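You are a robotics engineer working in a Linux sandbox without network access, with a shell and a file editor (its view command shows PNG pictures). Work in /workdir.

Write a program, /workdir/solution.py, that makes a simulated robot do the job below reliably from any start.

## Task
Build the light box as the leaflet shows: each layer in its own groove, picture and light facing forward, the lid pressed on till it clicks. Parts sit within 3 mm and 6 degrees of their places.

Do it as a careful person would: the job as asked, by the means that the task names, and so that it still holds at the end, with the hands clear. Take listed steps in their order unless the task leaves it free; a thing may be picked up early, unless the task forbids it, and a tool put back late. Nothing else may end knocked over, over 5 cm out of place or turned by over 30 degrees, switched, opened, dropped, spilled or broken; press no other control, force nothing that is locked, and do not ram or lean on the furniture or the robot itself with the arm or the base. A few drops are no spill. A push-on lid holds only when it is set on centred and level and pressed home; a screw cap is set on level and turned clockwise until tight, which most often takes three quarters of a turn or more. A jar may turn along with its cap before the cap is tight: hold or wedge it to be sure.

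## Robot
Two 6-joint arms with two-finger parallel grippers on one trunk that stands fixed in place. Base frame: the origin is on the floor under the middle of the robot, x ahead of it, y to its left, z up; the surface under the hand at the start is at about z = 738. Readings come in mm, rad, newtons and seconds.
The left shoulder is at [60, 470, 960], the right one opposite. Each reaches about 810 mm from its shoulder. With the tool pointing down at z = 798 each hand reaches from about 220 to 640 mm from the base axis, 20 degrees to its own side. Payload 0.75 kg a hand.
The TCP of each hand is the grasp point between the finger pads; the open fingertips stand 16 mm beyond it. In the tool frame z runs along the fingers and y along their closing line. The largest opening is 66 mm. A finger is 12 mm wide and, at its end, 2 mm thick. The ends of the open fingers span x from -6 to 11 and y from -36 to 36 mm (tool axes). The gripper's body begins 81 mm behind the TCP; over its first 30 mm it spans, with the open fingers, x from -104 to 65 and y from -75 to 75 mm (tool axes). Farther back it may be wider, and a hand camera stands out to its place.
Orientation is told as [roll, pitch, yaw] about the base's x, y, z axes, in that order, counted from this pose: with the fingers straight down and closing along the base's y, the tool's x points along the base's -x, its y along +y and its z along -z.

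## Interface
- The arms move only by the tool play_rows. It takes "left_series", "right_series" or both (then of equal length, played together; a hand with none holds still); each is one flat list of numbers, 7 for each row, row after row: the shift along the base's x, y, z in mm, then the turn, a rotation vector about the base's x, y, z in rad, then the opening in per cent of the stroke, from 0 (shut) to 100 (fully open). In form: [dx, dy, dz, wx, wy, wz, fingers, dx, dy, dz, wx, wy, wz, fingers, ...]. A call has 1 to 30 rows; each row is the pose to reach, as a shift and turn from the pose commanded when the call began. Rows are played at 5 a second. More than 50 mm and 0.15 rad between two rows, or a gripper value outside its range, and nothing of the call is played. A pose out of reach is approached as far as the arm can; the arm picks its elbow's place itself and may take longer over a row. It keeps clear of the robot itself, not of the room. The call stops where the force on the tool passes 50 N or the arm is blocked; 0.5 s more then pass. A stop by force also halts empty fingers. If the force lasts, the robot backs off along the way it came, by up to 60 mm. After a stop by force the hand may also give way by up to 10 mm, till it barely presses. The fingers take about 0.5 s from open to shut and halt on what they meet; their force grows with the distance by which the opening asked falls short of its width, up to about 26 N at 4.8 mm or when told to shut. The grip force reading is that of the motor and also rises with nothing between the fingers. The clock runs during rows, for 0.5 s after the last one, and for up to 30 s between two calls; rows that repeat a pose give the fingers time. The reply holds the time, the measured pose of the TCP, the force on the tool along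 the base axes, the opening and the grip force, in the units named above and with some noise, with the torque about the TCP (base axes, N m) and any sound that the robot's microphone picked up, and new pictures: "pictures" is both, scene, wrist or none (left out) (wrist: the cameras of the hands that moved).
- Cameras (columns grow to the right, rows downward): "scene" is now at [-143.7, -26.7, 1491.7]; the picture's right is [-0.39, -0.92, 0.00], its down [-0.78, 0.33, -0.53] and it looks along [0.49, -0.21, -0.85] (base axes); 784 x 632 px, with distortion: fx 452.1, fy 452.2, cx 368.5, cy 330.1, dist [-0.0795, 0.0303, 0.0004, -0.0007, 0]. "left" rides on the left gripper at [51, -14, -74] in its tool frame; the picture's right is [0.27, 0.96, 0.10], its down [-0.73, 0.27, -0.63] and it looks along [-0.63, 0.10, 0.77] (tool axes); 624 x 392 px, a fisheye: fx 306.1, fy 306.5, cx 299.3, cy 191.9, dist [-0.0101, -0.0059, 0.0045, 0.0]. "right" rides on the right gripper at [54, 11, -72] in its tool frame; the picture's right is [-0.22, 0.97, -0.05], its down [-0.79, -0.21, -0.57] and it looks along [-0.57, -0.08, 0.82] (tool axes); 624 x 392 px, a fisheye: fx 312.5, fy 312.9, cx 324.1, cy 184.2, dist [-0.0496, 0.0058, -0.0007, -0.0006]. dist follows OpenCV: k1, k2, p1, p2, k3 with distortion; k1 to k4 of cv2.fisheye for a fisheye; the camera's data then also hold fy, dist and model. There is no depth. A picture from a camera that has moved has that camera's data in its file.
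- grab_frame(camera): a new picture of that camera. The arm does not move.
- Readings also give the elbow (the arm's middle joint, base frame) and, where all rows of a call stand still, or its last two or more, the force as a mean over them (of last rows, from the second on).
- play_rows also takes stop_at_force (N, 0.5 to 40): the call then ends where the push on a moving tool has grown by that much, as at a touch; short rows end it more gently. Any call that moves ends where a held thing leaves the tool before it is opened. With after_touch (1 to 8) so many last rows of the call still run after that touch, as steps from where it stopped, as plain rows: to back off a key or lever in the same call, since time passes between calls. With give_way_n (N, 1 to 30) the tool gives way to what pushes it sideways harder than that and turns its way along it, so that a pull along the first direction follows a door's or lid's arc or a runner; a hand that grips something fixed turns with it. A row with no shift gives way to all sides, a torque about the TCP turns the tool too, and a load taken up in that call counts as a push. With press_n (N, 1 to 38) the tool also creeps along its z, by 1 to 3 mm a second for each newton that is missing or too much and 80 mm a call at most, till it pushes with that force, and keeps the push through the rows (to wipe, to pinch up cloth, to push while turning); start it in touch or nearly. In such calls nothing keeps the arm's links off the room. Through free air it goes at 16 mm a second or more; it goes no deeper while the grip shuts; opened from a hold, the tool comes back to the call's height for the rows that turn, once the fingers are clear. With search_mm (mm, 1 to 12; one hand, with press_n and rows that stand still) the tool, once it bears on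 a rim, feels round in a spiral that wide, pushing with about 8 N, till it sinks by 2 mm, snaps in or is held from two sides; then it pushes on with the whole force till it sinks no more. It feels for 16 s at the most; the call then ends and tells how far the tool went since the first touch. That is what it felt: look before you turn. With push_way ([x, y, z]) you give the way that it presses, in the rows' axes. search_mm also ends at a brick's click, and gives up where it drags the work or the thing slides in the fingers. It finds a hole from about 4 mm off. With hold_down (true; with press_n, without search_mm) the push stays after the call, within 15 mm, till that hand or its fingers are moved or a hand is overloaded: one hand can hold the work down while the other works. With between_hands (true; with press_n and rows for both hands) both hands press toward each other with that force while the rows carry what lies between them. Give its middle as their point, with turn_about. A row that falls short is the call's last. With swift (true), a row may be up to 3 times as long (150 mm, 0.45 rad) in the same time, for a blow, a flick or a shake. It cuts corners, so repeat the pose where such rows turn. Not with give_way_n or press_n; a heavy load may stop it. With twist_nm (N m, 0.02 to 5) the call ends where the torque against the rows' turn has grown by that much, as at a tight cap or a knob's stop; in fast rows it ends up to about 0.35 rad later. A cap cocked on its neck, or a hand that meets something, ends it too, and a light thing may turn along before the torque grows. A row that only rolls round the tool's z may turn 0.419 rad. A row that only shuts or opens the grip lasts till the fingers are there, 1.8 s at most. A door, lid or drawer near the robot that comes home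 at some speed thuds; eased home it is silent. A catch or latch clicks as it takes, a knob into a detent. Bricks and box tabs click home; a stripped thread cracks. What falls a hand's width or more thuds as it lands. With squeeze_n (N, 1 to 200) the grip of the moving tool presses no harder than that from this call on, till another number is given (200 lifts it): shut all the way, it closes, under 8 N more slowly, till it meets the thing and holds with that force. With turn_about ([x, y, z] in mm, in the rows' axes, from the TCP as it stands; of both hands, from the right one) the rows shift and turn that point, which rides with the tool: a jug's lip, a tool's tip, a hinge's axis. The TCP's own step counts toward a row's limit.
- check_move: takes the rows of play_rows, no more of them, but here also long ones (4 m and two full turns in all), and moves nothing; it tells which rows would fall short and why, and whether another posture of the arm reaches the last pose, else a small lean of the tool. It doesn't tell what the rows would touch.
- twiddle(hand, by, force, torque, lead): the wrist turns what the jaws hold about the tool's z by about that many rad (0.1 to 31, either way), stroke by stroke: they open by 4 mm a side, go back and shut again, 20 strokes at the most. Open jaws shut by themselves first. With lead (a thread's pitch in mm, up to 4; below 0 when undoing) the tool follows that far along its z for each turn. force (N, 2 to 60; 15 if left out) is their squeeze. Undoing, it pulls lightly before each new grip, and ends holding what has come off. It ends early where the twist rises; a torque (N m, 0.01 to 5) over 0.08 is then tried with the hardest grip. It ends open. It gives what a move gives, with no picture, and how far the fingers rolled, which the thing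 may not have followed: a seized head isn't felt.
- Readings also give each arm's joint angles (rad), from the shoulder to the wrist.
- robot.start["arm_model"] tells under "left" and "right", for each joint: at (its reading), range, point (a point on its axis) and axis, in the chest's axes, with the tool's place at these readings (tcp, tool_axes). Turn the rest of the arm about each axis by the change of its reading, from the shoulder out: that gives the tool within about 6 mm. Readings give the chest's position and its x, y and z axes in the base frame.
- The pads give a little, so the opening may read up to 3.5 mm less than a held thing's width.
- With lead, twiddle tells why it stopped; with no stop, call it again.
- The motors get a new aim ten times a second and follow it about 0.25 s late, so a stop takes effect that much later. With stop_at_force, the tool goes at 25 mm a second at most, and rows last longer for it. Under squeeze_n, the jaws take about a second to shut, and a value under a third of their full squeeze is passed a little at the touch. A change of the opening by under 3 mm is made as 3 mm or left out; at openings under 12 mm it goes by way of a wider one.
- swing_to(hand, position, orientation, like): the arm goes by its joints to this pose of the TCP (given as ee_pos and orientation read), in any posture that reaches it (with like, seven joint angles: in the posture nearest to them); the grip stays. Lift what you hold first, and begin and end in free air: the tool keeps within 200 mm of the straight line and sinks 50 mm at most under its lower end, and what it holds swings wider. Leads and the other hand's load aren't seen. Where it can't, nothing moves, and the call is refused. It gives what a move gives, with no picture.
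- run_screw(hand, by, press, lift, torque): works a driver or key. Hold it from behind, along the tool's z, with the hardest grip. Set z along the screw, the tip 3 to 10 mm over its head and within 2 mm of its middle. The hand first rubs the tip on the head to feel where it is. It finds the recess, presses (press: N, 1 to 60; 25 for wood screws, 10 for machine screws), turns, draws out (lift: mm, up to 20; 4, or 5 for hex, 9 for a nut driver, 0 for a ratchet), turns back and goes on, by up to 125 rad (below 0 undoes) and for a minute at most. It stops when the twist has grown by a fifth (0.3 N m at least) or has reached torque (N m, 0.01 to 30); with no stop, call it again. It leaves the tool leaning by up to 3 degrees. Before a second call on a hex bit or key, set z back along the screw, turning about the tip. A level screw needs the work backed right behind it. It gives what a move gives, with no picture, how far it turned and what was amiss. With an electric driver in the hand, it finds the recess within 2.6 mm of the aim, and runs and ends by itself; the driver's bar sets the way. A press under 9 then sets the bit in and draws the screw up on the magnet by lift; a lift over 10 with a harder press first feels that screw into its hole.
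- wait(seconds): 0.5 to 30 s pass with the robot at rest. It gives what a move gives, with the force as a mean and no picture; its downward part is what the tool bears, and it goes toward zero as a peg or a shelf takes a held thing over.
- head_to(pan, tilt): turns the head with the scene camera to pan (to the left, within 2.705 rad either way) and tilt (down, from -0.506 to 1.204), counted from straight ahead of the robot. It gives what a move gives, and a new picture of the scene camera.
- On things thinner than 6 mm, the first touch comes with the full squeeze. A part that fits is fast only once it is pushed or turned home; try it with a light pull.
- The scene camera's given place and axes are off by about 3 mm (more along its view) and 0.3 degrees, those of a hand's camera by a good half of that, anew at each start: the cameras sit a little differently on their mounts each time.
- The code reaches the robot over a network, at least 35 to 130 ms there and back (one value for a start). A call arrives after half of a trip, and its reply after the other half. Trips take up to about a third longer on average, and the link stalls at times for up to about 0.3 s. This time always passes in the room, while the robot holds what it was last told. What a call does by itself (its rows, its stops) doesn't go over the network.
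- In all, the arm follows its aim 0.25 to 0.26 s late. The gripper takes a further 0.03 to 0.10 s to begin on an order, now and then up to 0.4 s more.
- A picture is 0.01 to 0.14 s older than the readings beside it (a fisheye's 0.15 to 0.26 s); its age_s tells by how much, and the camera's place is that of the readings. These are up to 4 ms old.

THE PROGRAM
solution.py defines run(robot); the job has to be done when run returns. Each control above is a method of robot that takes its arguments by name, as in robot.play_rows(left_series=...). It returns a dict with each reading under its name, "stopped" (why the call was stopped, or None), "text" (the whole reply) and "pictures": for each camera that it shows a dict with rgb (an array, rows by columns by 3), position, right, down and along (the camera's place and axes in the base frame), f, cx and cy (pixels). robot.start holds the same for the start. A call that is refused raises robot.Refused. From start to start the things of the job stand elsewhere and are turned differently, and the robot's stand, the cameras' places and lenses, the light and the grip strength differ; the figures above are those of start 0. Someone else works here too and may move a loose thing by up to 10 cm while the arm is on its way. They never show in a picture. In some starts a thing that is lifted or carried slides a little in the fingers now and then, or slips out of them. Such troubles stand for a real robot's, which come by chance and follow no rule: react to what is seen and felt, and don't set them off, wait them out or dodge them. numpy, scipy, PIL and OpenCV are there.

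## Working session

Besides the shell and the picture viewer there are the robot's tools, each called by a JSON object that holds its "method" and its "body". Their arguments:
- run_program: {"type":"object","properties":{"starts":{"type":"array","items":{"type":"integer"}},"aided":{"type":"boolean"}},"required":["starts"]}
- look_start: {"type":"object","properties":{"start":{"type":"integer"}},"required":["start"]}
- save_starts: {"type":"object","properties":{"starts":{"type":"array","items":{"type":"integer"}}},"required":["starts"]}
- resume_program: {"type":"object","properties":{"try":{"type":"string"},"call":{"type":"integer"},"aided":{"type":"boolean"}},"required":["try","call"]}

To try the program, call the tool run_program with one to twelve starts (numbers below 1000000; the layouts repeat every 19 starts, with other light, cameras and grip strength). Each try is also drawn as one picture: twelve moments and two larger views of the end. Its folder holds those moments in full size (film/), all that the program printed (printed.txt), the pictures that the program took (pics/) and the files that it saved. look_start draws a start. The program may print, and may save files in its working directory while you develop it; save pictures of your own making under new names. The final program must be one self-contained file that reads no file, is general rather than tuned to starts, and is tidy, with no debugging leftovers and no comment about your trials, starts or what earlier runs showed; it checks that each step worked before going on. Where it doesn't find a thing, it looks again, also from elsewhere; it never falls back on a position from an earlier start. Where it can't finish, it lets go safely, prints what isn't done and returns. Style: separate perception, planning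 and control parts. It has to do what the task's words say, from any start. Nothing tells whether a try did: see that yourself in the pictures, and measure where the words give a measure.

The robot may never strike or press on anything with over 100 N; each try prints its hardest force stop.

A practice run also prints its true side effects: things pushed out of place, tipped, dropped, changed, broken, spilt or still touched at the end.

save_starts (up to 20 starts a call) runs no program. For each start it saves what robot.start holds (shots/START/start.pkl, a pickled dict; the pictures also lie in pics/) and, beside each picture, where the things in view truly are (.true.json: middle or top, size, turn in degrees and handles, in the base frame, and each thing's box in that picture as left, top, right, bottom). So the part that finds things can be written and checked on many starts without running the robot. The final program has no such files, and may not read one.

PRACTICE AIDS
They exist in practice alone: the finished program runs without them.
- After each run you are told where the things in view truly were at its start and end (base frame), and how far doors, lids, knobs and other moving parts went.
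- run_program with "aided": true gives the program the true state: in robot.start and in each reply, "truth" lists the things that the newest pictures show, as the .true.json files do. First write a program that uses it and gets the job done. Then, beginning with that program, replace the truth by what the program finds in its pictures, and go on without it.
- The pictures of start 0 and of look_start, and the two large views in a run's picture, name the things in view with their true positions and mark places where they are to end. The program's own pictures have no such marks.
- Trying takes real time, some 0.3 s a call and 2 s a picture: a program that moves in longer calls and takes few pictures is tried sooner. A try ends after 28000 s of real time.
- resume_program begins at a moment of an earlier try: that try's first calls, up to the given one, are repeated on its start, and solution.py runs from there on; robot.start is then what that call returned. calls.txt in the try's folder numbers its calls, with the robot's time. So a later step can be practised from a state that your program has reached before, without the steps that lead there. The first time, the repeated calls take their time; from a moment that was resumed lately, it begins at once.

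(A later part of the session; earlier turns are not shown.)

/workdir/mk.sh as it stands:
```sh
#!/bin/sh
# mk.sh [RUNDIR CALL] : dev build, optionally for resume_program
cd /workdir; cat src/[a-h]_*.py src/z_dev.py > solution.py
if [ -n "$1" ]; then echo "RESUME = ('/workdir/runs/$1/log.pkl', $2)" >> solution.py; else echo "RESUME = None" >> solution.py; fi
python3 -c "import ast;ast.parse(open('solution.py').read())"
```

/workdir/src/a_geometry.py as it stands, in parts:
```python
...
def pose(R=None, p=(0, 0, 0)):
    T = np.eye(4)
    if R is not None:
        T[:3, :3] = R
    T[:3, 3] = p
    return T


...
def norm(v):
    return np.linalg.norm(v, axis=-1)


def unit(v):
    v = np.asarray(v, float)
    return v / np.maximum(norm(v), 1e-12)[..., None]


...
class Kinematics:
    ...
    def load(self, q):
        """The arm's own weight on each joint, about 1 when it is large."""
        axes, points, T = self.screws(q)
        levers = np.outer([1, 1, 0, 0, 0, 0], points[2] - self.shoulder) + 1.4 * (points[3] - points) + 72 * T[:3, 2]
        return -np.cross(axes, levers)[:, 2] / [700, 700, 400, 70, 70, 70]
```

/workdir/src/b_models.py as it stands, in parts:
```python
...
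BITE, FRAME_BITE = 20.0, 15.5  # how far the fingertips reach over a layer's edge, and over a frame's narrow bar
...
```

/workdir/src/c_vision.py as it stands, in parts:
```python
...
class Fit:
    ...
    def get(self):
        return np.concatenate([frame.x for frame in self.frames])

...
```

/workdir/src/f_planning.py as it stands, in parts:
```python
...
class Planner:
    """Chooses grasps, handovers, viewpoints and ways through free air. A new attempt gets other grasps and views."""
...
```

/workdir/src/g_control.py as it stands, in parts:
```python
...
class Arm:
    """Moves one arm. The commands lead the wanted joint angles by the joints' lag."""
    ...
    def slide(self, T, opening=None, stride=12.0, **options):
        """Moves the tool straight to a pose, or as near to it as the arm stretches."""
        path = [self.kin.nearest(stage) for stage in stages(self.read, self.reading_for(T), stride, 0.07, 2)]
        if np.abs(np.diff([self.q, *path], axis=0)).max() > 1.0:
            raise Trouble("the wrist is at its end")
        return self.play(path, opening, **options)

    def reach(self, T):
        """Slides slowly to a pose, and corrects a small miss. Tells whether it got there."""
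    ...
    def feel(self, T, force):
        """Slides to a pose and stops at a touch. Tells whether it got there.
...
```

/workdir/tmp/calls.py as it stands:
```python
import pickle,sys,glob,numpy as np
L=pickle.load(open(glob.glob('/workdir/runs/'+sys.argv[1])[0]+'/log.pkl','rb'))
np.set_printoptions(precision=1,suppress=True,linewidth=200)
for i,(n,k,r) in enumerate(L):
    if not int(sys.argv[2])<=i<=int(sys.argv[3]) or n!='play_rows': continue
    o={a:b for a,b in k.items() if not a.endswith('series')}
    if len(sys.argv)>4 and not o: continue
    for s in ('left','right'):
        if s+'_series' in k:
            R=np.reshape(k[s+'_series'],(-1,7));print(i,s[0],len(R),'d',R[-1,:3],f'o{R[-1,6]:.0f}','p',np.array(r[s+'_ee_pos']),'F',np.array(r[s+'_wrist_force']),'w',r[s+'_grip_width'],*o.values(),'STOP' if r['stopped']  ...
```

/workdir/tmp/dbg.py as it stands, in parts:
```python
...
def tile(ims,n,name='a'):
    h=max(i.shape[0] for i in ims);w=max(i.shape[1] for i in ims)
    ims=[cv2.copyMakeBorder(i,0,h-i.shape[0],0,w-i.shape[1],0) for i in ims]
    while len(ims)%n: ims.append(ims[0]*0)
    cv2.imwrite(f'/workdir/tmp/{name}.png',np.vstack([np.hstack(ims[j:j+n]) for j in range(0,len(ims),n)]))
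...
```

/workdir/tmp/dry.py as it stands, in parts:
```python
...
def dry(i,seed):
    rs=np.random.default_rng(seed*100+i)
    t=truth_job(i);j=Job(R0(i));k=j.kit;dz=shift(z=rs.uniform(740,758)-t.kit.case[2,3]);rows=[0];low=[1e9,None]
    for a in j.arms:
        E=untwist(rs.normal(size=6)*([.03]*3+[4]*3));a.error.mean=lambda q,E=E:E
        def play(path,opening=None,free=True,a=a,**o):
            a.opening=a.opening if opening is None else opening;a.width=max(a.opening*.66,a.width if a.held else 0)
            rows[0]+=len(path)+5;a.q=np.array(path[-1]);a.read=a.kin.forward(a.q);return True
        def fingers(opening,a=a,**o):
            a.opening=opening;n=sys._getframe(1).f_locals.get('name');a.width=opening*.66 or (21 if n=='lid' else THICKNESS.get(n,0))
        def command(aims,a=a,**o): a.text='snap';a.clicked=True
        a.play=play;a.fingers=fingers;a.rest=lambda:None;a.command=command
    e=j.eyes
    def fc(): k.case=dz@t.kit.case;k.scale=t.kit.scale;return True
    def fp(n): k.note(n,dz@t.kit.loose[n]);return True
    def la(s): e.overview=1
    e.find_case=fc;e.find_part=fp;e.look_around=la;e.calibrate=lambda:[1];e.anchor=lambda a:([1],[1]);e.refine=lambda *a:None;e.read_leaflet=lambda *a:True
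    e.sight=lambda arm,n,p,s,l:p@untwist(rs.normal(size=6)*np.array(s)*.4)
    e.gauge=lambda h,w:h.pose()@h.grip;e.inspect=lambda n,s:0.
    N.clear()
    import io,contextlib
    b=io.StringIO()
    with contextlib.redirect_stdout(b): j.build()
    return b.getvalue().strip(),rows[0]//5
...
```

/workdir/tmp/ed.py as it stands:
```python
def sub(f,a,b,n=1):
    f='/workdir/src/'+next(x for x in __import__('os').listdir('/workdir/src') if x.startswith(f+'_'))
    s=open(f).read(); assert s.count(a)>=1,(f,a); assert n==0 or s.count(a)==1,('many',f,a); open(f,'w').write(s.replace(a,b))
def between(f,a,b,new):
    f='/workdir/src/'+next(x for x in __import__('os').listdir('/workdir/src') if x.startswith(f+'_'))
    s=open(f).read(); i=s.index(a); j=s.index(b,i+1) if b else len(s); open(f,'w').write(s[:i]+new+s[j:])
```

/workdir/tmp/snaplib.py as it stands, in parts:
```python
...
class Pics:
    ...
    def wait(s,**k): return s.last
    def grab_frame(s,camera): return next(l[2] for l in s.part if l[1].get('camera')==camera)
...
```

```bash
cd /workdir && export OMP_NUM_THREADS=1; sed -i 's/lambda arm,n,p,s,l:p@untwist(rs.normal(size=6)\*np.array(s)/lambda arm,n,p,s:p@untwist(rs.normal(size=6)*np.array(s.spread)/' tmp/dry.py; time python3 tmp/dry.py 1,2; ./mk.sh; cat tmp/audit.py
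```

```text
1 [373, 413, 413, 399, 384, 400, 407, 428, 419, 381, 408, 361, 397, 409, 404, 428, 422, 407, 427]
2 [363, 386, 435, 386, 392, 402, 384, 430, 422, 377, 411, 351, 380, 435, 367, 429, 429, 412, 415]
"""audit.py RUNGLOB: troubles, board moves, seated offsets"""
import sys,glob,pickle,re,numpy as np
for rn in sorted(glob.glob('/workdir/runs/'+sys.argv[1])):
    N=open(rn+'/notes.txt').read().split('\n');out=[]
    for l in N:
        if re.search(r'TROUBLE|no way|\d stopped|left the tool|thud|out of reach|blocked|50 N|leaflet|tamp',l): out.append(re.sub(' +',' ',l.replace('play_rows ',''))[:120])
    z=[l.split('[')[-1].strip(' ]').split()[-1] for l in N if ' seated ' in l]
    miss=sum(' miss ' in l for l in N);pr=[l.split()[2] for l in N if ' pressed ' in l];sn=[l.split()[0] for l in N if 'snap' in l]
    L=pickle.load(open(rn+'/log.pkl','rb'));last=None;mv=[]
    for i,l in enumerate(L):
        if l[0] not in('grab_frame','start'): continue
        for o in l[2].get('truth') or []:
            if o['name']=='light box case':
                c=np.array(o['centre'])
                if last is not None and np.linalg.norm(c-last)>2.3: mv.append(f'{li}-{i}:{np.round(c-last).astype(int).tolist()}')
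                last=c;li=i
    print(rn.split('start')[1],'z',*z,'miss',miss,'press',*pr,'snap',*sn,'moved',*mv)
    for o in out[:int(sys.argv[2]) if len(sys.argv)>2 else 6]: print('    ',o)
real	2m11.995s
user	2m11.803s
sys	0m0.150s
```

{"method": "run_program", "body": {"starts": [193,204,192,203,198,190,207,206,208,191,194,196]}}

```text
start 193: the program ran to its end; ended at 603 s after 379 calls; force stops 0; side effects: none; picture: runs/016_start193/film.png
truly, at the start (base frame, mm): fir tree layer middle [420.0, 3.0, 800.0], turned -96.0 degrees; light panel middle [621.0, 19.0, 800.0], turned 84.0 degrees; stag layer middle [525.0, 104.0, 800.0], turned -96.0 degrees; hill layer middle [581.0, -369.0, 800.0], turned -96.0 degrees; clear pane middle [382.0, -348.0, 800.0], turned -96.0 degrees; night sky layer middle [468.0, -469.0, 800.0], turned -96.0 degrees; light box lid middle [382.0, -189.0, 765.0], turned 91.0 degrees; light box case middle [524.0, -186.0, 805.0], turned -96.0 degrees; hand wheel middle [631.0, 717.0, 779.0], turned 174.0 degrees; top plate middle [626.0, 570.0, 765.0], turned -96.0 degrees; grey project board middle [483.0, -181.0, 755.0], turned -96.0 degrees; press parts board middle [700.0, 625.0, 760.0], turned -96.0 degrees; black thumb nut middle [721.0, 702.0, 758.0], turned -96.0 degrees; pressure block middle [722.0, 566.0, 763.0], turned -58.0 degrees
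truly, at the end (base frame, mm): fir tree layer middle [522.0, -185.0, 809.0], turned -97.0 degrees; stag layer middle [511.0, -183.0, 809.0], turned -97.0 degrees; hill layer middle [534.0, -186.0, 809.0], turned -96.0 degrees; clear pane middle [500.0, -182.0, 809.0], turned -96.0 degrees; light box lid middle [529.0, -186.0, 867.0], turned 83.0 degrees
The light box is built.
calls 380 pics 84 real 747 cpu 30

start 204: the program ran to its end; ended at 540 s after 357 calls; force stops 0; side effects: none; picture: runs/016_start204/film.png
truly, at the start (base frame, mm): fir tree layer middle [349.0, 167.0, 808.0], turned -79.0 degrees; light panel middle [544.0, 241.0, 808.0], turned 100.0 degrees; stag layer middle [430.0, 297.0, 808.0], turned -80.0 degrees; hill layer middle [614.0, -150.0, 808.0], turned -79.0 degrees; clear pane middle [417.0, -187.0, 808.0], turned -80.0 degrees; night sky layer middle [532.0, -281.0, 808.0], turned -80.0 degrees; light box lid middle [374.0, -12.0, 772.0], turned 100.0 degrees; light box case middle [509.0, 13.0, 813.0], turned -80.0 degrees; grey project board middle [467.0, 5.0, 762.0], turned -80.0 degrees
truly, at the end (base frame, mm): fir tree layer middle [502.0, 11.0, 817.0], turned -80.0 degrees; stag layer middle [490.0, 10.0, 817.0], turned -80.0 degrees; hill layer middle [513.0, 14.0, 817.0], turned -79.0 degrees; clear pane middle [479.0, 8.0, 817.0], turned -79.0 degrees; light box lid middle [508.0, 13.0, 876.0], turned 101.0 degrees; top plate middle [396.0, 775.0, 769.0], turned -80.0 degrees; pressure block middle [488.0, 744.0, 768.0], turned -48.0 degrees; hand wheel middle [363.0, 901.0, 782.0], turned -170.0 degrees; press parts board middle [445.0, 840.0, 765.0], turned -80.0 degrees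; foil roll middle [528.0, 799.0, 779.0], turned -170.0 degrees
The light box is built.
calls 358 pics 88 real 673 cpu 30

start 192: the program ran to its end; ended at 522 s after 343 calls; force stops 0; side effects: none; picture: runs/016_start192/film.png
truly, at the start (base frame, mm): fir tree layer middle [317.0, 219.0, 798.0], turned -78.0 degrees; light panel middle [515.0, 302.0, 798.0], turned 102.0 degrees; stag layer middle [391.0, 355.0, 798.0], turned -78.0 degrees; hill layer middle [601.0, -99.0, 798.0], turned -77.0 degrees; clear pane middle [409.0, -134.0, 798.0], turned -80.0 degrees; night sky layer middle [521.0, -237.0, 798.0], turned -78.0 degrees; light box lid middle [353.0, 49.0, 761.0], turned 112.0 degrees; light box case middle [487.0, 66.0, 804.0], turned -78.0 degrees; grey project board middle [444.0, 57.0, 751.0], turned -78.0 degrees
truly, at the end (base frame, mm): fir tree layer middle [480.0, 63.0, 808.0], turned -78.0 degrees; stag layer middle [468.0, 62.0, 808.0], turned -78.0 degrees; hill layer middle [491.0, 66.0, 808.0], turned -78.0 degrees; clear pane middle [457.0, 59.0, 808.0], turned -78.0 degrees; light box lid middle [487.0, 65.0, 869.0], turned 102.0 degrees; top plate middle [342.0, 814.0, 760.0], turned -78.0 degrees; pressure block middle [429.0, 768.0, 758.0], turned -71.0 degrees; foil roll middle [491.0, 847.0, 771.0], turned -168.0 degrees; press parts board middle [395.0, 890.0, 756.0], turned -78.0 degrees
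The light box is built.
calls 344 pics 82 real 649 cpu 32

start 203: the program ran to its end; ended at 625 s after 415 calls; force stops 0; side effects: none; picture: runs/016_start203/film.png
truly, at the start (base frame, mm): fir tree layer middle [417.0, 181.0, 806.0], turned -80.0 degrees; light panel middle [620.0, 256.0, 806.0], turned 100.0 degrees; stag layer middle [500.0, 316.0, 806.0], turned -80.0 degrees; hill layer middle [692.0, -157.0, 806.0], turned -80.0 degrees; clear pane middle [479.0, -187.0, 806.0], turned -80.0 degrees; night sky layer middle [605.0, -294.0, 806.0], turned -80.0 degrees; light box lid middle [430.0, -4.0, 768.0], turned 77.0 degrees; top plate middle [474.0, 779.0, 764.0], turned -80.0 degrees; hand wheel middle [444.0, 905.0, 777.0], turned -170.0 degrees; press parts board middle [524.0, 844.0, 760.0], turned -80.0 degrees; pressure block middle [555.0, 782.0, 763.0], turned -32.0 degrees; black thumb nut middle [524.0, 914.0, 759.0], turned -80.0 degrees; foil roll middle [608.0, 801.0, 774.0], turned -170.0 degrees
truly, at the end (base frame, mm): fir tree layer middle [573.0, 15.0, 816.0], turned -80.0 degrees; stag layer middle [561.0, 12.0, 816.0], turned -80.0 degrees; hill layer middle [585.0, 17.0, 816.0], turned -80.0 degrees; clear pane middle [549.0, 11.0, 816.0], turned -80.0 degrees; light box lid middle [580.0, 16.0, 878.0], turned 100.0 degrees; top plate middle [474.0, 779.0, 764.0], turned -80.0 degrees; pressure block middle [555.0, 782.0, 763.0], turned -32.0 degrees; hand wheel middle [444.0, 905.0, 777.0], turned -170.0 degrees
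The light box is built.
calls 416 pics 99 real 785 cpu 38

start 198: the program ran to its end; ended at 565 s after 357 calls; force stops 0; side effects: none; picture: runs/016_start198/film.png
truly, at the start (base frame, mm): fir tree layer middle [392.0, 144.0, 804.0], turned -84.0 degrees; light panel middle [588.0, 202.0, 804.0], turned 96.0 degrees; stag layer middle [479.0, 267.0, 804.0], turned -84.0 degrees; hill layer middle [631.0, -192.0, 804.0], turned -84.0 degrees; clear pane middle [429.0, -213.0, 804.0], turned -84.0 degrees; night sky layer middle [541.0, -316.0, 804.0], turned -84.0 degrees; light box lid middle [412.0, -21.0, 768.0], turned 107.0 degrees; light box case middle [536.0, -22.0, 809.0], turned -84.0 degrees; grey project board middle [493.0, -26.0, 758.0], turned -84.0 degrees; blue t-shirt middle [784.0, 296.0, 777.0], its own corners (two of the hem, then the upper outer ends) [[706.0, 282.0, 747.0], [777.0, 299.0, 747.0], [844.0, 203.0, 746.0], [722.0, 366.0, 746.0]], the middle of its top edge [870.0, 282.0, 750.0], 21% lying open
truly, at the end (base frame, mm): fir tree layer middle [529.0, -22.0, 813.0], turned -84.0 degrees; stag layer middle [517.0, -23.0, 813.0], turned -84.0 degrees; hill layer middle [540.0, -21.0, 813.0], turned -84.0 degrees; clear pane middle [506.0, -24.0, 813.0], turned -84.0 degrees; light box lid middle [535.0, -21.0, 872.0], turned 96.0 degrees; top plate middle [476.0, 740.0, 767.0], turned -84.0 degrees; pressure block middle [563.0, 742.0, 765.0], turned -98.0 degrees; hand wheel middle [451.0, 881.0, 781.0], turned -174.0 degrees
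The light box is built.
calls 358 pics 88 real 719 cpu 29

start 190: the program ran to its end; ended at 622 s after 356 calls; force stops 0; side effects: none; picture: runs/016_start190/film.png
truly, at the start (base frame, mm): fir tree layer middle [327.0, -45.0, 797.0], turned -104.0 degrees; light panel middle [515.0, -53.0, 797.0], turned 81.0 degrees; stag layer middle [452.0, 41.0, 797.0], turned -105.0 degrees; hill layer middle [435.0, -448.0, 797.0], turned -105.0 degrees; clear pane middle [237.0, -397.0, 797.0], turned -105.0 degrees; night sky layer middle [304.0, -532.0, 797.0], turned -105.0 degrees; light box lid middle [278.0, -233.0, 761.0], turned 84.0 degrees; light box case middle [408.0, -254.0, 803.0], turned -105.0 degrees; grey project board middle [366.0, -243.0, 751.0], turned -105.0 degrees; light box leaflet middle [634.0, -509.0, 875.0], turned -99.0 degrees
truly, at the end (base frame, mm): fir tree layer middle [402.0, -253.0, 807.0], turned -104.0 degrees; stag layer middle [390.0, -250.0, 807.0], turned -105.0 degrees; hill layer middle [412.0, -255.0, 807.0], turned -105.0 degrees; clear pane middle [379.0, -246.0, 807.0], turned -104.0 degrees; light box lid middle [408.0, -254.0, 867.0], turned 76.0 degrees; light box leaflet middle [634.0, -509.0, 875.0], turned -99.0 degrees; light box case middle [408.0, -254.0, 803.0], turned -104.0 degrees
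The light box is built.
calls 357 pics 83 real 729 cpu 27

start 207: the program ran to its end; ended at 521 s after 313 calls; force stops 0; side effects: none; picture: runs/016_start207/film.png
truly, at the start (base frame, mm): fir tree layer middle [326.0, 4.0, 797.0], turned -104.0 degrees; light panel middle [520.0, -5.0, 797.0], turned 79.0 degrees; stag layer middle [454.0, 94.0, 797.0], turned -103.0 degrees; hill layer middle [444.0, -406.0, 797.0], turned -104.0 degrees; clear pane middle [237.0, -357.0, 797.0], turned -103.0 degrees; night sky layer middle [313.0, -496.0, 797.0], turned -103.0 degrees; light box lid middle [284.0, -171.0, 760.0], turned 81.0 degrees; light box case middle [410.0, -207.0, 803.0], turned -103.0 degrees; grey project board middle [367.0, -197.0, 750.0], turned -103.0 degrees; light box leaflet middle [654.0, -395.0, 869.0], turned -104.0 degrees
truly, at the end (base frame, mm): fir tree layer middle [402.0, -206.0, 806.0], turned -103.0 degrees; stag layer middle [392.0, -203.0, 806.0], turned -103.0 degrees; hill layer middle [414.0, -209.0, 806.0], turned -103.0 degrees; clear pane middle [380.0, -201.0, 806.0], turned -103.0 degrees; light box lid middle [409.0, -207.0, 868.0], turned 76.0 degrees; top plate middle [604.0, 530.0, 759.0], turned -103.0 degrees
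The light box is built.
calls 314 pics 76 real 617 cpu 23

start 206: the program ran to its end; ended at 631 s after 393 calls; force stops 0; side effects: none; picture: runs/016_start206/film.png
truly, at the start (base frame, mm): fir tree layer middle [433.0, 98.0, 791.0], turned -92.0 degrees; light panel middle [640.0, 129.0, 791.0], turned 88.0 degrees; stag layer middle [539.0, 210.0, 791.0], turned -92.0 degrees; hill layer middle [627.0, -276.0, 791.0], turned -92.0 degrees; clear pane middle [420.0, -269.0, 791.0], turned -92.0 degrees; night sky layer middle [518.0, -388.0, 791.0], turned -92.0 degrees; light box lid middle [417.0, -73.0, 755.0], turned -78.0 degrees; hand wheel middle [596.0, 817.0, 768.0], turned 178.0 degrees; top plate middle [601.0, 672.0, 754.0], turned -92.0 degrees; press parts board middle [671.0, 732.0, 749.0], turned -92.0 degrees; black thumb nut middle [686.0, 809.0, 747.0], turned -92.0 degrees; light box case middle [555.0, -90.0, 797.0], turned -92.0 degrees; pressure block middle [714.0, 601.0, 752.0], turned -80.0 degrees; grey project board middle [512.0, -88.0, 745.0], turned -92.0 degrees; foil roll middle [752.0, 666.0, 765.0], turned 178.0 degrees; black thumb nut middle [759.0, 806.0, 747.0], turned -92.0 degrees
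truly, at the end (base frame, mm): fir tree layer middle [548.0, -90.0, 801.0], turned -92.0 degrees; stag layer middle [536.0, -90.0, 801.0], turned -92.0 degrees; hill layer middle [560.0, -90.0, 801.0], turned -92.0 degrees; clear pane middle [524.0, -89.0, 801.0], turned -92.0 degrees; light box lid middle [555.0, -90.0, 861.0], turned -92.0 degrees; top plate middle [601.0, 672.0, 754.0], turned -92.0 degrees
The light box is built.
calls 394 pics 87 real 742 cpu 32

start 208: the program ran to its end; ended at 562 s after 356 calls; force stops 0; side effects: none; picture: runs/016_start208/film.png
truly, at the start (base frame, mm): fir tree layer middle [359.0, 88.0, 796.0], turned -78.0 degrees; light panel middle [550.0, 168.0, 796.0], turned 102.0 degrees; stag layer middle [431.0, 219.0, 796.0], turned -78.0 degrees; hill layer middle [632.0, -217.0, 796.0], turned -78.0 degrees; clear pane middle [438.0, -260.0, 796.0], turned -78.0 degrees; night sky layer middle [554.0, -350.0, 796.0], turned -78.0 degrees; light box lid middle [396.0, -87.0, 761.0], turned 111.0 degrees; light box case middle [522.0, -59.0, 802.0], turned -78.0 degrees; grey project board middle [481.0, -68.0, 751.0], turned -78.0 degrees; blue t-shirt middle [736.0, 283.0, 770.0], its own corners (two of the hem, then the upper outer ends) [[659.0, 262.0, 740.0], [728.0, 286.0, 740.0], [805.0, 198.0, 739.0], [666.0, 347.0, 739.0]], the middle of its top edge [822.0, 279.0, 743.0], 21% lying open
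truly, at the end (base frame, mm): fir tree layer middle [515.0, -59.0, 805.0], turned -78.0 degrees; stag layer middle [504.0, -62.0, 805.0], turned -78.0 degrees; hill layer middle [526.0, -56.0, 805.0], turned -78.0 degrees; clear pane middle [493.0, -64.0, 805.0], turned -78.0 degrees; light box lid middle [521.0, -58.0, 864.0], turned 102.0 degrees; top plate middle [353.0, 742.0, 757.0], turned -90.0 degrees; pressure block middle [473.0, 708.0, 757.0], turned -72.0 degrees; press parts board middle [433.0, 766.0, 754.0], turned -78.0 degrees; foil roll middle [519.0, 727.0, 768.0], turned -168.0 degrees; black thumb nut middle [494.0, 851.0, 753.0], turned -78.0 degrees
The light box is built.
calls 357 pics 84 real 693 cpu 28

start 191: the program ran to its end; ended at 383 s after 228 calls; force stops 0; side effects: none; picture: runs/016_start191/film.png
truly, at the start (base frame, mm): fir tree layer middle [375.0, 102.0, 803.0], turned -89.0 degrees; light panel middle [564.0, 139.0, 803.0], turned 93.0 degrees; stag layer middle [473.0, 217.0, 803.0], turned -89.0 degrees; hill layer middle [585.0, -257.0, 803.0], turned -89.0 degrees; clear pane middle [381.0, -260.0, 803.0], turned -89.0 degrees; night sky layer middle [482.0, -373.0, 803.0], turned -89.0 degrees; light box lid middle [383.0, -75.0, 767.0], turned 91.0 degrees; light box case middle [508.0, -77.0, 808.0], turned -89.0 degrees; grey project board middle [465.0, -78.0, 757.0], turned -89.0 degrees
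truly, at the end (base frame, mm): fir tree layer middle [375.0, 102.0, 803.0], turned -89.0 degrees; light panel middle [521.0, 190.0, 776.0], turned 91.0 degrees; stag layer middle [472.0, 218.0, 802.0], turned -89.0 degrees; hill layer middle [585.0, -257.0, 803.0], turned -89.0 degrees; clear pane middle [381.0, -260.0, 803.0], turned -89.0 degrees; night sky layer middle [482.0, -373.0, 803.0], turned -89.0 degrees; light box lid middle [383.0, -75.0, 767.0], turned 91.0 degrees
Not fitted: panel, night, hill, fir, stag, pane, lid (panel: the panel is not to be seen)
calls 229 pics 49 real 375 cpu 35

start 194: the program ran to its end; ended at 513 s after 330 calls; force stops 0; side effects: none; picture: runs/016_start194/film.png
truly, at the start (base frame, mm): fir tree layer middle [352.0, 166.0, 794.0], turned -83.0 degrees; light panel middle [534.0, 229.0, 794.0], turned 101.0 degrees; stag layer middle [441.0, 296.0, 794.0], turned -83.0 degrees; hill layer middle [606.0, -182.0, 794.0], turned -83.0 degrees; clear pane middle [398.0, -206.0, 794.0], turned -83.0 degrees; night sky layer middle [511.0, -313.0, 794.0], turned -83.0 degrees; light box lid middle [359.0, 32.0, 757.0], turned -167.0 degrees; light box case middle [508.0, -5.0, 800.0], turned -83.0 degrees; grey project board middle [464.0, -10.0, 746.0], turned -83.0 degrees
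truly, at the end (base frame, mm): fir tree layer middle [501.0, -5.0, 804.0], turned -83.0 degrees; stag layer middle [489.0, -7.0, 804.0], turned -83.0 degrees; hill layer middle [513.0, -5.0, 804.0], turned -83.0 degrees; clear pane middle [477.0, -9.0, 804.0], turned -83.0 degrees; light box lid middle [507.0, -5.0, 866.0], turned 97.0 degrees; top plate middle [407.0, 718.0, 755.0], turned -98.0 degrees; pressure block middle [481.0, 671.0, 753.0], turned -98.0 degrees; foil roll middle [557.0, 698.0, 766.0], turned 172.0 degrees; press parts board middle [482.0, 771.0, 751.0], turned -98.0 degrees
The light box is built.
calls 331 pics 80 real 642 cpu 25

start 196: the program ran to its end; ended at 551 s after 340 calls; force stops 0; side effects: none; picture: runs/016_start196/film.png
truly, at the start (base frame, mm): fir tree layer middle [351.0, 100.0, 799.0], turned -104.0 degrees; light panel middle [561.0, 89.0, 799.0], turned 77.0 degrees; stag layer middle [474.0, 188.0, 799.0], turned -103.0 degrees; hill layer middle [466.0, -301.0, 799.0], turned -103.0 degrees; clear pane middle [269.0, -254.0, 799.0], turned -103.0 degrees; night sky layer middle [337.0, -388.0, 799.0], turned -103.0 degrees; light box lid middle [312.0, -87.0, 763.0], turned -98.0 degrees; light box case middle [436.0, -107.0, 804.0], turned -103.0 degrees; grey project board middle [394.0, -97.0, 753.0], turned -103.0 degrees; light box leaflet middle [671.0, -306.0, 869.0], turned -105.0 degrees
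truly, at the end (base frame, mm): fir tree layer middle [428.0, -105.0, 808.0], turned -103.0 degrees; stag layer middle [418.0, -103.0, 808.0], turned -103.0 degrees; hill layer middle [440.0, -108.0, 808.0], turned -103.0 degrees; clear pane middle [406.0, -100.0, 808.0], turned -103.0 degrees; light box lid middle [435.0, -107.0, 868.0], turned -103.0 degrees
The light box is built.
calls 341 pics 80 real 699 cpu 26
```

```bash
cd /workdir && export OMP_NUM_THREADS=1; cp -r src old/src_016; python3 tmp/audit.py '016_*' 4; cut -c1-200 runs/016_start191/notes.txt | head -20; tail -12 runs/016_start193/notes.txt | cut -c1-150
```

```text
190 z 0.0 -0.9 0.1 0.3 0.1 0.3 0.6 miss 15 press 8 15 22 29 snap #343 moved
     #245 stopped in row 4 (right hand): the held thing left the tool; the commanded pose is now the measured one
     #245 TROUBLE pane it has slipped out of the fingers
     #304 TROUBLE lid it is not where it was
191 z None None None None None None None None None None miss 0 press snap moved
     #42 stopped in row 6 (left hand): the held thing left the tool; the commanded pose is now the measured one
     #42 TROUBLE panel it has slipped out of the fingers
     #79 TROUBLE panel the panel is not to be seen
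     #114 TROUBLE panel the panel is not to be seen
192 z -0.1 -1.5 0.3 0.2 0.2 0.8 1.0 miss 15 press 8 snap #330 moved
193 z 0.1 -0.7 0.3 0.3 0.1 1.0 0.7 miss 14 press 8 15 22 snap #365 moved
     #326 TROUBLE lid the fingers missed it
194 z -0.1 -1.1 0.1 0.1 0.1 0.6 0.8 miss 15 press 8 15 snap #316 moved
196 z 0.3 -1.0 0.5 0.3 0.1 0.8 0.6 miss 15 press 8 15 22 29 36 snap #328 moved
198 z -0.1 -1.2 0.1 0.3 0.2 0.7 0.9 miss 17 press 8 15 snap #344 moved
203 z -0.0 -1.2 0.2 0.3 0.1 0.7 1.0 miss 20 press 8 15 22 snap #402 moved
204 z -0.0 -1.2 0.4 0.4 0.5 1.0 1.0 miss 17 press 8 15 22 snap #343 moved
206 z -0.2 -0.5 0.0 0.1 -0.0 0.8 1.1 miss 14 press 8 15 snap #379 moved
     #39 TROUBLE panel the fingers met something
207 z -0.5 -1.7 0.0 0.0 0.0 0.4 0.4 miss 14 press 8 15 22 snap #301 moved
208 z 0.1 -1.0 0.3 0.3 0.3 0.8 0.9 miss 15 press 8 15 22 snap #343 moved
#27 survey 6
#27 order ['panel', 'night', 'hill', 'fir', 'stag', 'pane', 'lid']
#27 plan panel L(y-65 z82 l-90^)R(y0 z94 l-30v)
#40 drawn 0.7 [-0.2 -0.7 12.1] [ 16.9  -0.8 -12.8] 4.8
#41 drawn 0.7 [ 0.6  0.1 24.6] [ 17.9  -2.1 -11.4] 4.8
#42 play_rows stopped in row 6 (left hand): the held thing left the tool; the commanded pose is now the measured one
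#42 TROUBLE panel it has slipped out of the fingers
#58 seated panel [ None ]
#64 seated panel [ None ]
#79 TROUBLE panel the panel is not to be seen
#93 seated panel [ None ]
#99 seated panel [ None ]
#114 TROUBLE panel the panel is not to be seen
#129 seated panel [ None ]
#135 seated panel [ None ]
#152 TROUBLE panel the panel is not to be seen
#165 seated panel [ None ]
#171 seated panel [ None ]
#186 TROUBLE panel the panel is not to be seen
#201 seated panel [ None ]
#311 plan lid R(y2 z32 l11^)
#326 TROUBLE lid the fingers missed it
#334 plan lid R(y1 z32 l4^)
#344 drawn 0.7 [-0.7  0.3 11.7] [-0.2 -0.6 -9.1] 20.7
#345 drawn 0.7 [-0.8  0.3 23.5] [ 0.   0.7 -8.6] 20.7
#358 miss [1.3 0.9 1.3 5.4] [-0.3 -0.4  0.5  0.6 -0.5  4.7]
#362 miss [ 0.2  0.6  1.1 -5. ] [-0.3 -0.2  0.1  0.1 -0.6 -5.6]
#363 pressed 8 [ 5.2  4.8 14.1] [ 528.  -188.1  881.2] 20.7
#364 pressed 15 [-5.1 -5.  16.5] [ 528.1 -188.2  881.1] 20.7
#365 play_rows heard: snap
#365 pressed 22 [ 8.2  7.1 28.3] [ 528.1 -188.4  880. ] 20.7
#372 seated lid [ 0.7 ]
```

View /workdir/runs/016_start193/film.png

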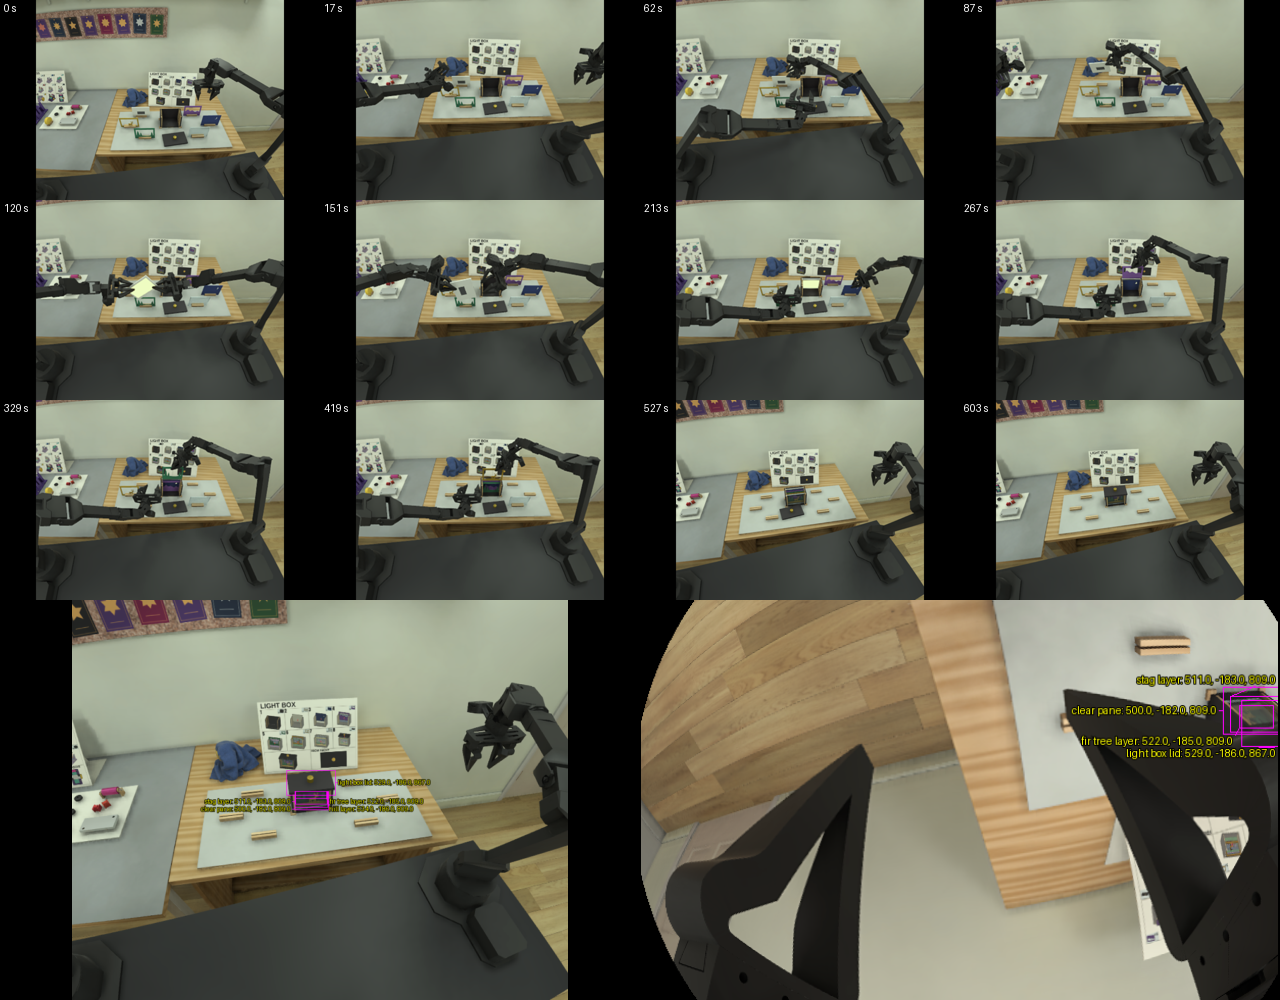

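```bash
cd /workdir && export OMP_NUM_THREADS=1; python3 tmp/calls.py 016_start191 36 44; python3 tmp/calls.py 016_start190 239 246; grep -E "plan|TROUBLE|heard" runs/016_start190/notes.txt | tail -8| cut -c1-120; python3 tmp/calls.py 016_start193 319 326;  python3 tmp/calls.py 016_start206 33 39; python3 - <<'E'
exec(open('/workdir/tmp/dbg.py').read())
ims=[]
for rn,lo in(('016_start191',42),('016_start190',245),('016_start190',304),('016_start193',326)):
    L=pickle.load(open('runs/'+rn+'/log.pkl','rb'))
    print([(i,L[i][2].get('time')) for i in range(lo-4,lo+1)])
    for a in(0,lo):
        r=next(l[2] for l in L[a:] if l[1].get('camera')=='scene');ims.append(cv2.resize(r['pictures']['scene']['rgb'][170:450,130:690,::-1],None,fx=1.4,fy=1.4))
tile([ims[k] for k in(0,1,3,5,6,7)],2)
E
```

```text
37 l 8 d [  1.6 -32.5   0.6] o42 p [566.2 208.7 835.2] F [-15.    3.7   8.3] w 28.1 
39 l 3 d [0. 0. 0.] o0 p [566.7 208.3 835.7] F [-10.7   3.5   6.5] w 4.8 200 
40 l 4 d [ 1.7 -0.3 34.4] o0 p [566.4 207.6 847.8] F [ 16.9  -0.8 -12.8] w 4.8 
41 l 4 d [ 1.1  3.6 12.6] o0 p [567.2 208.5 860.4] F [ 17.9  -2.1 -11.4] w 4.8 
42 l 6 d [-5.9  0.7 98.2] o0 p [567.2 208.6 946.2] F [-1.2  0.3  0.6] w 0.0 STOP
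43 l 2 d [-1.8  0.2 21.1] o0 p [566.9 208.6 953.6] F [14.1 -1.5 -8.2] w 0.0 
44 l 24 d [-290.4  378.6   69.7] o100 p [ 280.   587.7 1045.7] F [11.9  4.5  2.8] w 66.0 
239 r 3 d [  3.6  -1.6 -24.3] o42 p [ 243.2 -397.6  875.5] F [-1.2 -0.2  5.2] w 27.6 
241 r 8 d [ -0.1   1.2 -32.2] o42 p [ 244.9 -396.8  843.7] F [1.2 1.3 6.3] w 27.6 
243 r 3 d [0. 0. 0.] o0 p [ 243.8 -396.8  843.4] F [0.3 2.1 8.8] w 1.6 200 
244 r 4 d [ 4.6  2.7 22. ] o0 p [ 244.2 -397.4  856.7] F [ -1.5   1.4 -11.2] w 1.8 
245 r 4 d [-0.6  0.5 13.3] o0 p [ 244.8 -397.4  870.5] F [-0.4  2.2  0.5] w 0.0 STOP
246 l 3 d [ 0.1  4.5 55.7] o100 p [ 299.9  -90.4 1003.9] F [ 1.  -3.  -7.5] w 66.0 
#187 plan stag R(y0 z98 l-30^)
#231 plan pane R(y0 z94 l30^)
#245 TROUBLE pane it has slipped out of the fingers
#255 plan pane R(y0 z95 l20^)
#298 plan lid R(y2 z32 l15^)
#304 TROUBLE lid it is not where it was
#312 plan lid R(y0 z32 l-0^)
#343 play_rows heard: snap
319 r 3 d [  2.9  -5.3 -44.6] o70 p [ 386.4 -192.1  808.5] F [1.5 2.4 4.4] w 45.9 
321 r 8 d [  0.1   0.4 -31.9] o70 p [ 387.4 -191.7  778.6] F [0.4 0.8 8.6] w 45.9 
323 r 3 d [0. 0. 0.] o0 p [ 388.4 -191.4  778.8] F [-0.1 -0.2  7.5] w 0.0 200 
324 r 3 d [0. 0. 0.] o70 p [ 387.2 -191.5  778.5] F [-1.  -0.5  7.9] w 46.2 
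325 r 4 d [ 3.9  5.2 67.6] o70 p [ 386.2 -192.3  825.1] F [-0.5 -0.1 -7.9] w 46.2 
33 l 3 d [ -4.6 -30.   -0.2] o42 p [636.8 223.6 815.7] F [16.1 -1.2  0.3] w 28.0 
35 l 8 d [  1.8 -32.5  31.8] o42 p [636.5 192.4 832.1] F [-7.8  1.9 -3.4] w 28.0 
37 l 3 d [0. 0. 0.] o42 p [636.8 191.9 832.1] F [ 6.9 -0.1 -4.7] w 28.0 
38 l 5 d [ -0.4  53.9 -35.8] o42 p [641.  242.7 818.9] F [ 9.4 -1.9  3. ] w 28.0 
[(38, 77.0), (39, 78.4), (40, 79.7), (41, 81.0), (42, 83.1)]
[(241, 434.7), (242, 435.9), (243, 437.3), (244, 438.7), (245, 440.6)]
[(300, 532.6), (301, 533.8), (302, 536.3), (303, 537.4), (304, None)]
[(322, 507.5), (323, 509.1), (324, 510.5), (325, 512.0), (326, 513.1)]
```

View /workdir/tmp/a.png

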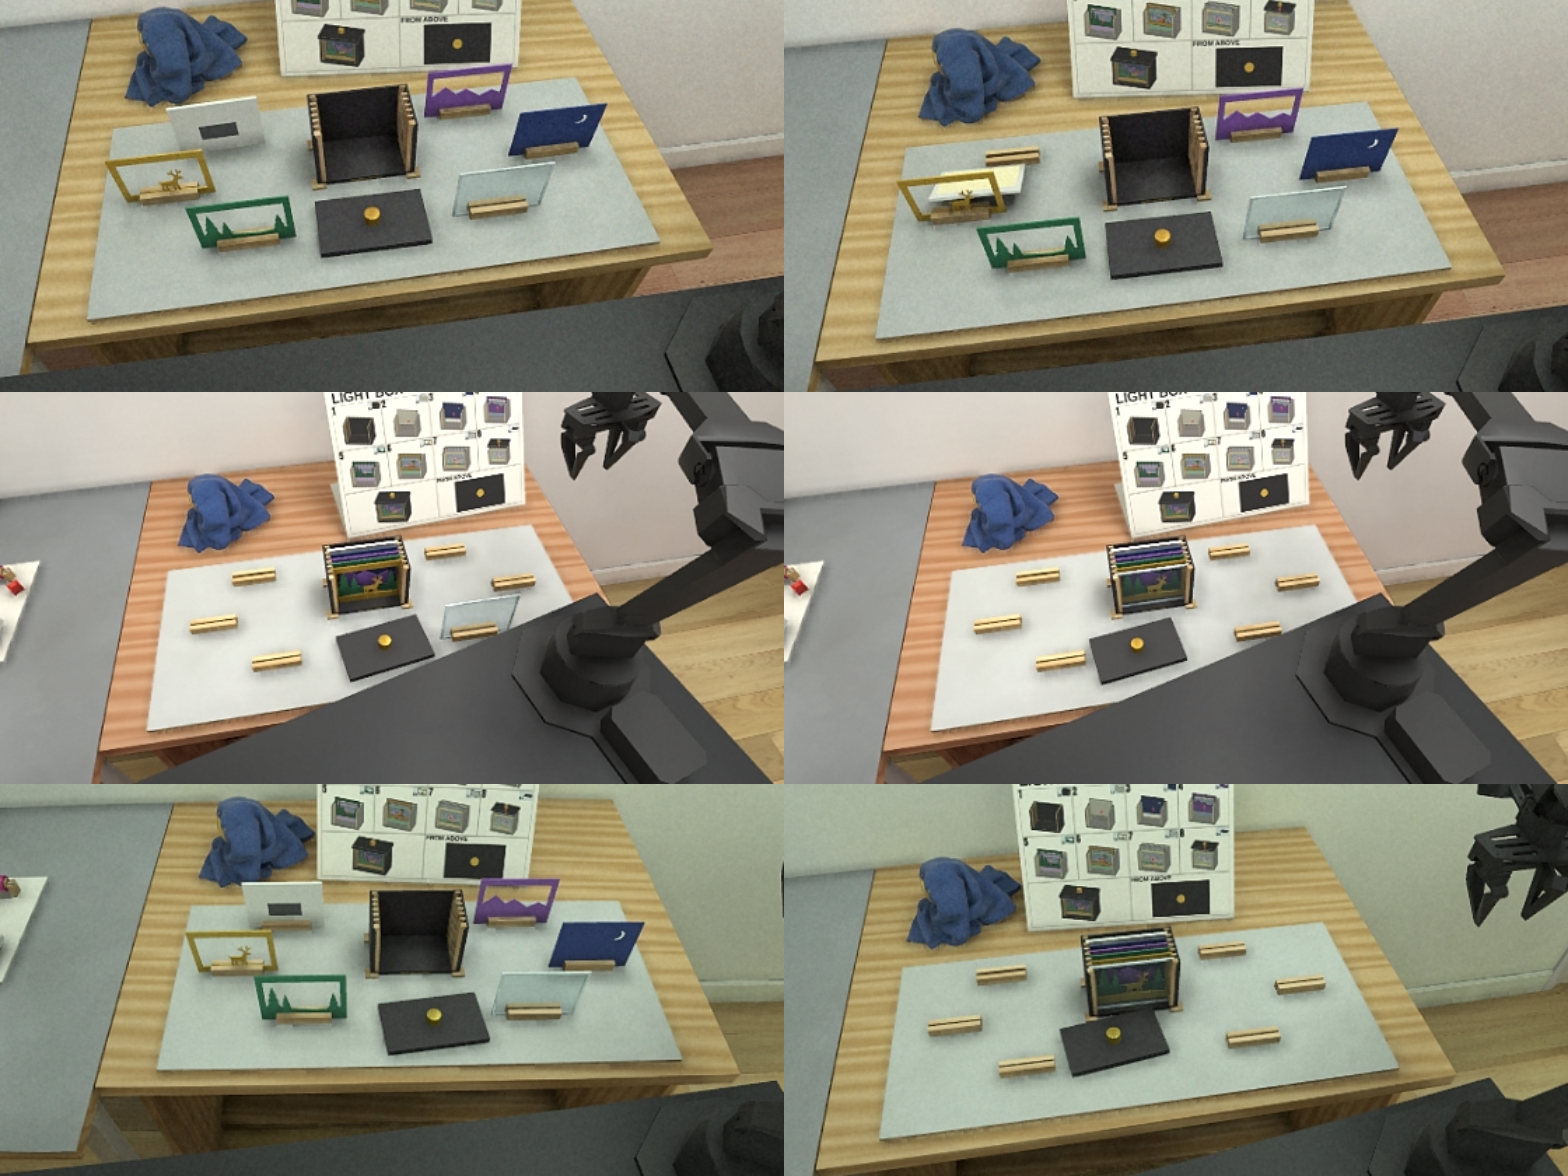

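```bash
cd /workdir && cat > solution.py <<'E'
import numpy as np
def run(robot):
    def show(tag):
        r = robot.grab_frame(camera="scene"); w = robot.wait(seconds=0.5)
        print(tag, w["time"], w["left_ee_pos"], w["left_grip_width"], w["left_grasp_force"], [(o["centre"], o.get("tilt")) for o in r["truth"] if "panel" in o["name"]])
    show("0")
    for k in range(4):
        r = robot.play_rows(left_series=[0, 0, 12, 0, 0, 0, 0, 0, 0, 25, 0, 0, 0, 0]); show(r["stopped"])
    robot.wait(seconds=5); show("w")
E
sed -n 38,44p runs/016_start191/calls.txt | cut -c1-100
```

```text
38 77.0 s wait
39 78.4 s play_rows
40 79.7 s play_rows
41 81.0 s play_rows
42 83.1 s play_rows
43 84.1 s play_rows
44 89.4 s play_rows
```

{"method": "resume_program", "body": {"try": "016_start191", "call": 41, "aided": true}}

```text
start 191: the program ran to its end; ended at 97 s after 17 calls; force stops 0; side effects: none; picture: runs/017_start191/film.png
truly, at the start (base frame, mm): fir tree layer middle [375.0, 102.0, 803.0], turned -89.0 degrees; light panel middle [564.0, 139.0, 803.0], turned 93.0 degrees; stag layer middle [473.0, 217.0, 803.0], turned -89.0 degrees; hill layer middle [585.0, -257.0, 803.0], turned -89.0 degrees; clear pane middle [381.0, -260.0, 803.0], turned -89.0 degrees; night sky layer middle [482.0, -373.0, 803.0], turned -89.0 degrees; light box lid middle [383.0, -75.0, 767.0], turned 91.0 degrees; light box case middle [508.0, -77.0, 808.0], turned -89.0 degrees; grey project board middle [465.0, -78.0, 757.0], turned -89.0 degrees
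truly, at the end (base frame, mm): fir tree layer middle [375.0, 102.0, 803.0], turned -89.0 degrees; light panel middle [521.0, 151.0, 776.0], turned 91.0 degrees; stag layer middle [472.0, 217.0, 803.0], turned -89.0 degrees; hill layer middle [585.0, -257.0, 803.0], turned -89.0 degrees; clear pane middle [381.0, -260.0, 803.0], turned -89.0 degrees; night sky layer middle [482.0, -373.0, 803.0], turned -89.0 degrees; light box lid middle [383.0, -75.0, 767.0], turned 91.0 degrees; blue t-shirt middle [784.0, 216.0, 776.0], its own corners (two of the hem, then the upper outer ends) [[705.0, 211.0, 745.0], [777.0, 220.0, 745.0], [835.0, 119.0, 745.0], [728.0, 292.0, 745.0]], the middle of its top edge [868.0, 195.0, 749.0], 21% lying open; light box case middle [508.0, -77.0, 808.0], turned -89.0 degrees; grey project board middle [465.0, -78.0, 757.0], turned -89.0 degrees; light box leaflet middle [804.0, -179.0, 878.0], turned -95.0 degrees
0 82.1 [567.1, 208.4, 860.4] 4.8 27.6 [([565.0, 139.0, 827.0], 1)]
None 84.2 [568.8, 208.5, 886.8] 0.0 21.6 [([567.0, 150.0, 830.0], 11)]
stopped in row 1 (left hand): the held thing left the tool; the commanded pose is now the measured one 86.3 [569.3, 208.3, 890.6] 0.0 22.1 [([521.0, 151.0, 776.0], 65)]
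None 88.4 [569.6, 208.3, 902.6] 0.0 22.3 [([521.0, 151.0, 776.0], 65)]
None 90.4 [570.2, 208.0, 928.0] 0.0 22.0 [([521.0, 151.0, 776.0], 65)]
w 97.0 [570.2, 208.0, 928.0] 0.0 22.0 [([521.0, 151.0, 776.0], 65)]
```

```bash
cd /workdir && python3 - <<'E'
exec(open('tmp/ed.py').read())
between('g','    def reach(','    def feel(','''    def reach(self, T):
        """Slides slowly to a pose, and corrects a miss unless something bars the way. Tells whether it got there."""
        way = unit(T[:3, 3] - self.pose()[:3, 3])
        for _ in range(3):
            self.slide(T, stride=4.5)
            left = T[:3, 3] - self.pose()[:3, 3]
            if norm(left) < 3.5 or left @ way > 10:
                break
        return norm(left) < 7

''')
E
./mk.sh
```

```text
(no output)
```

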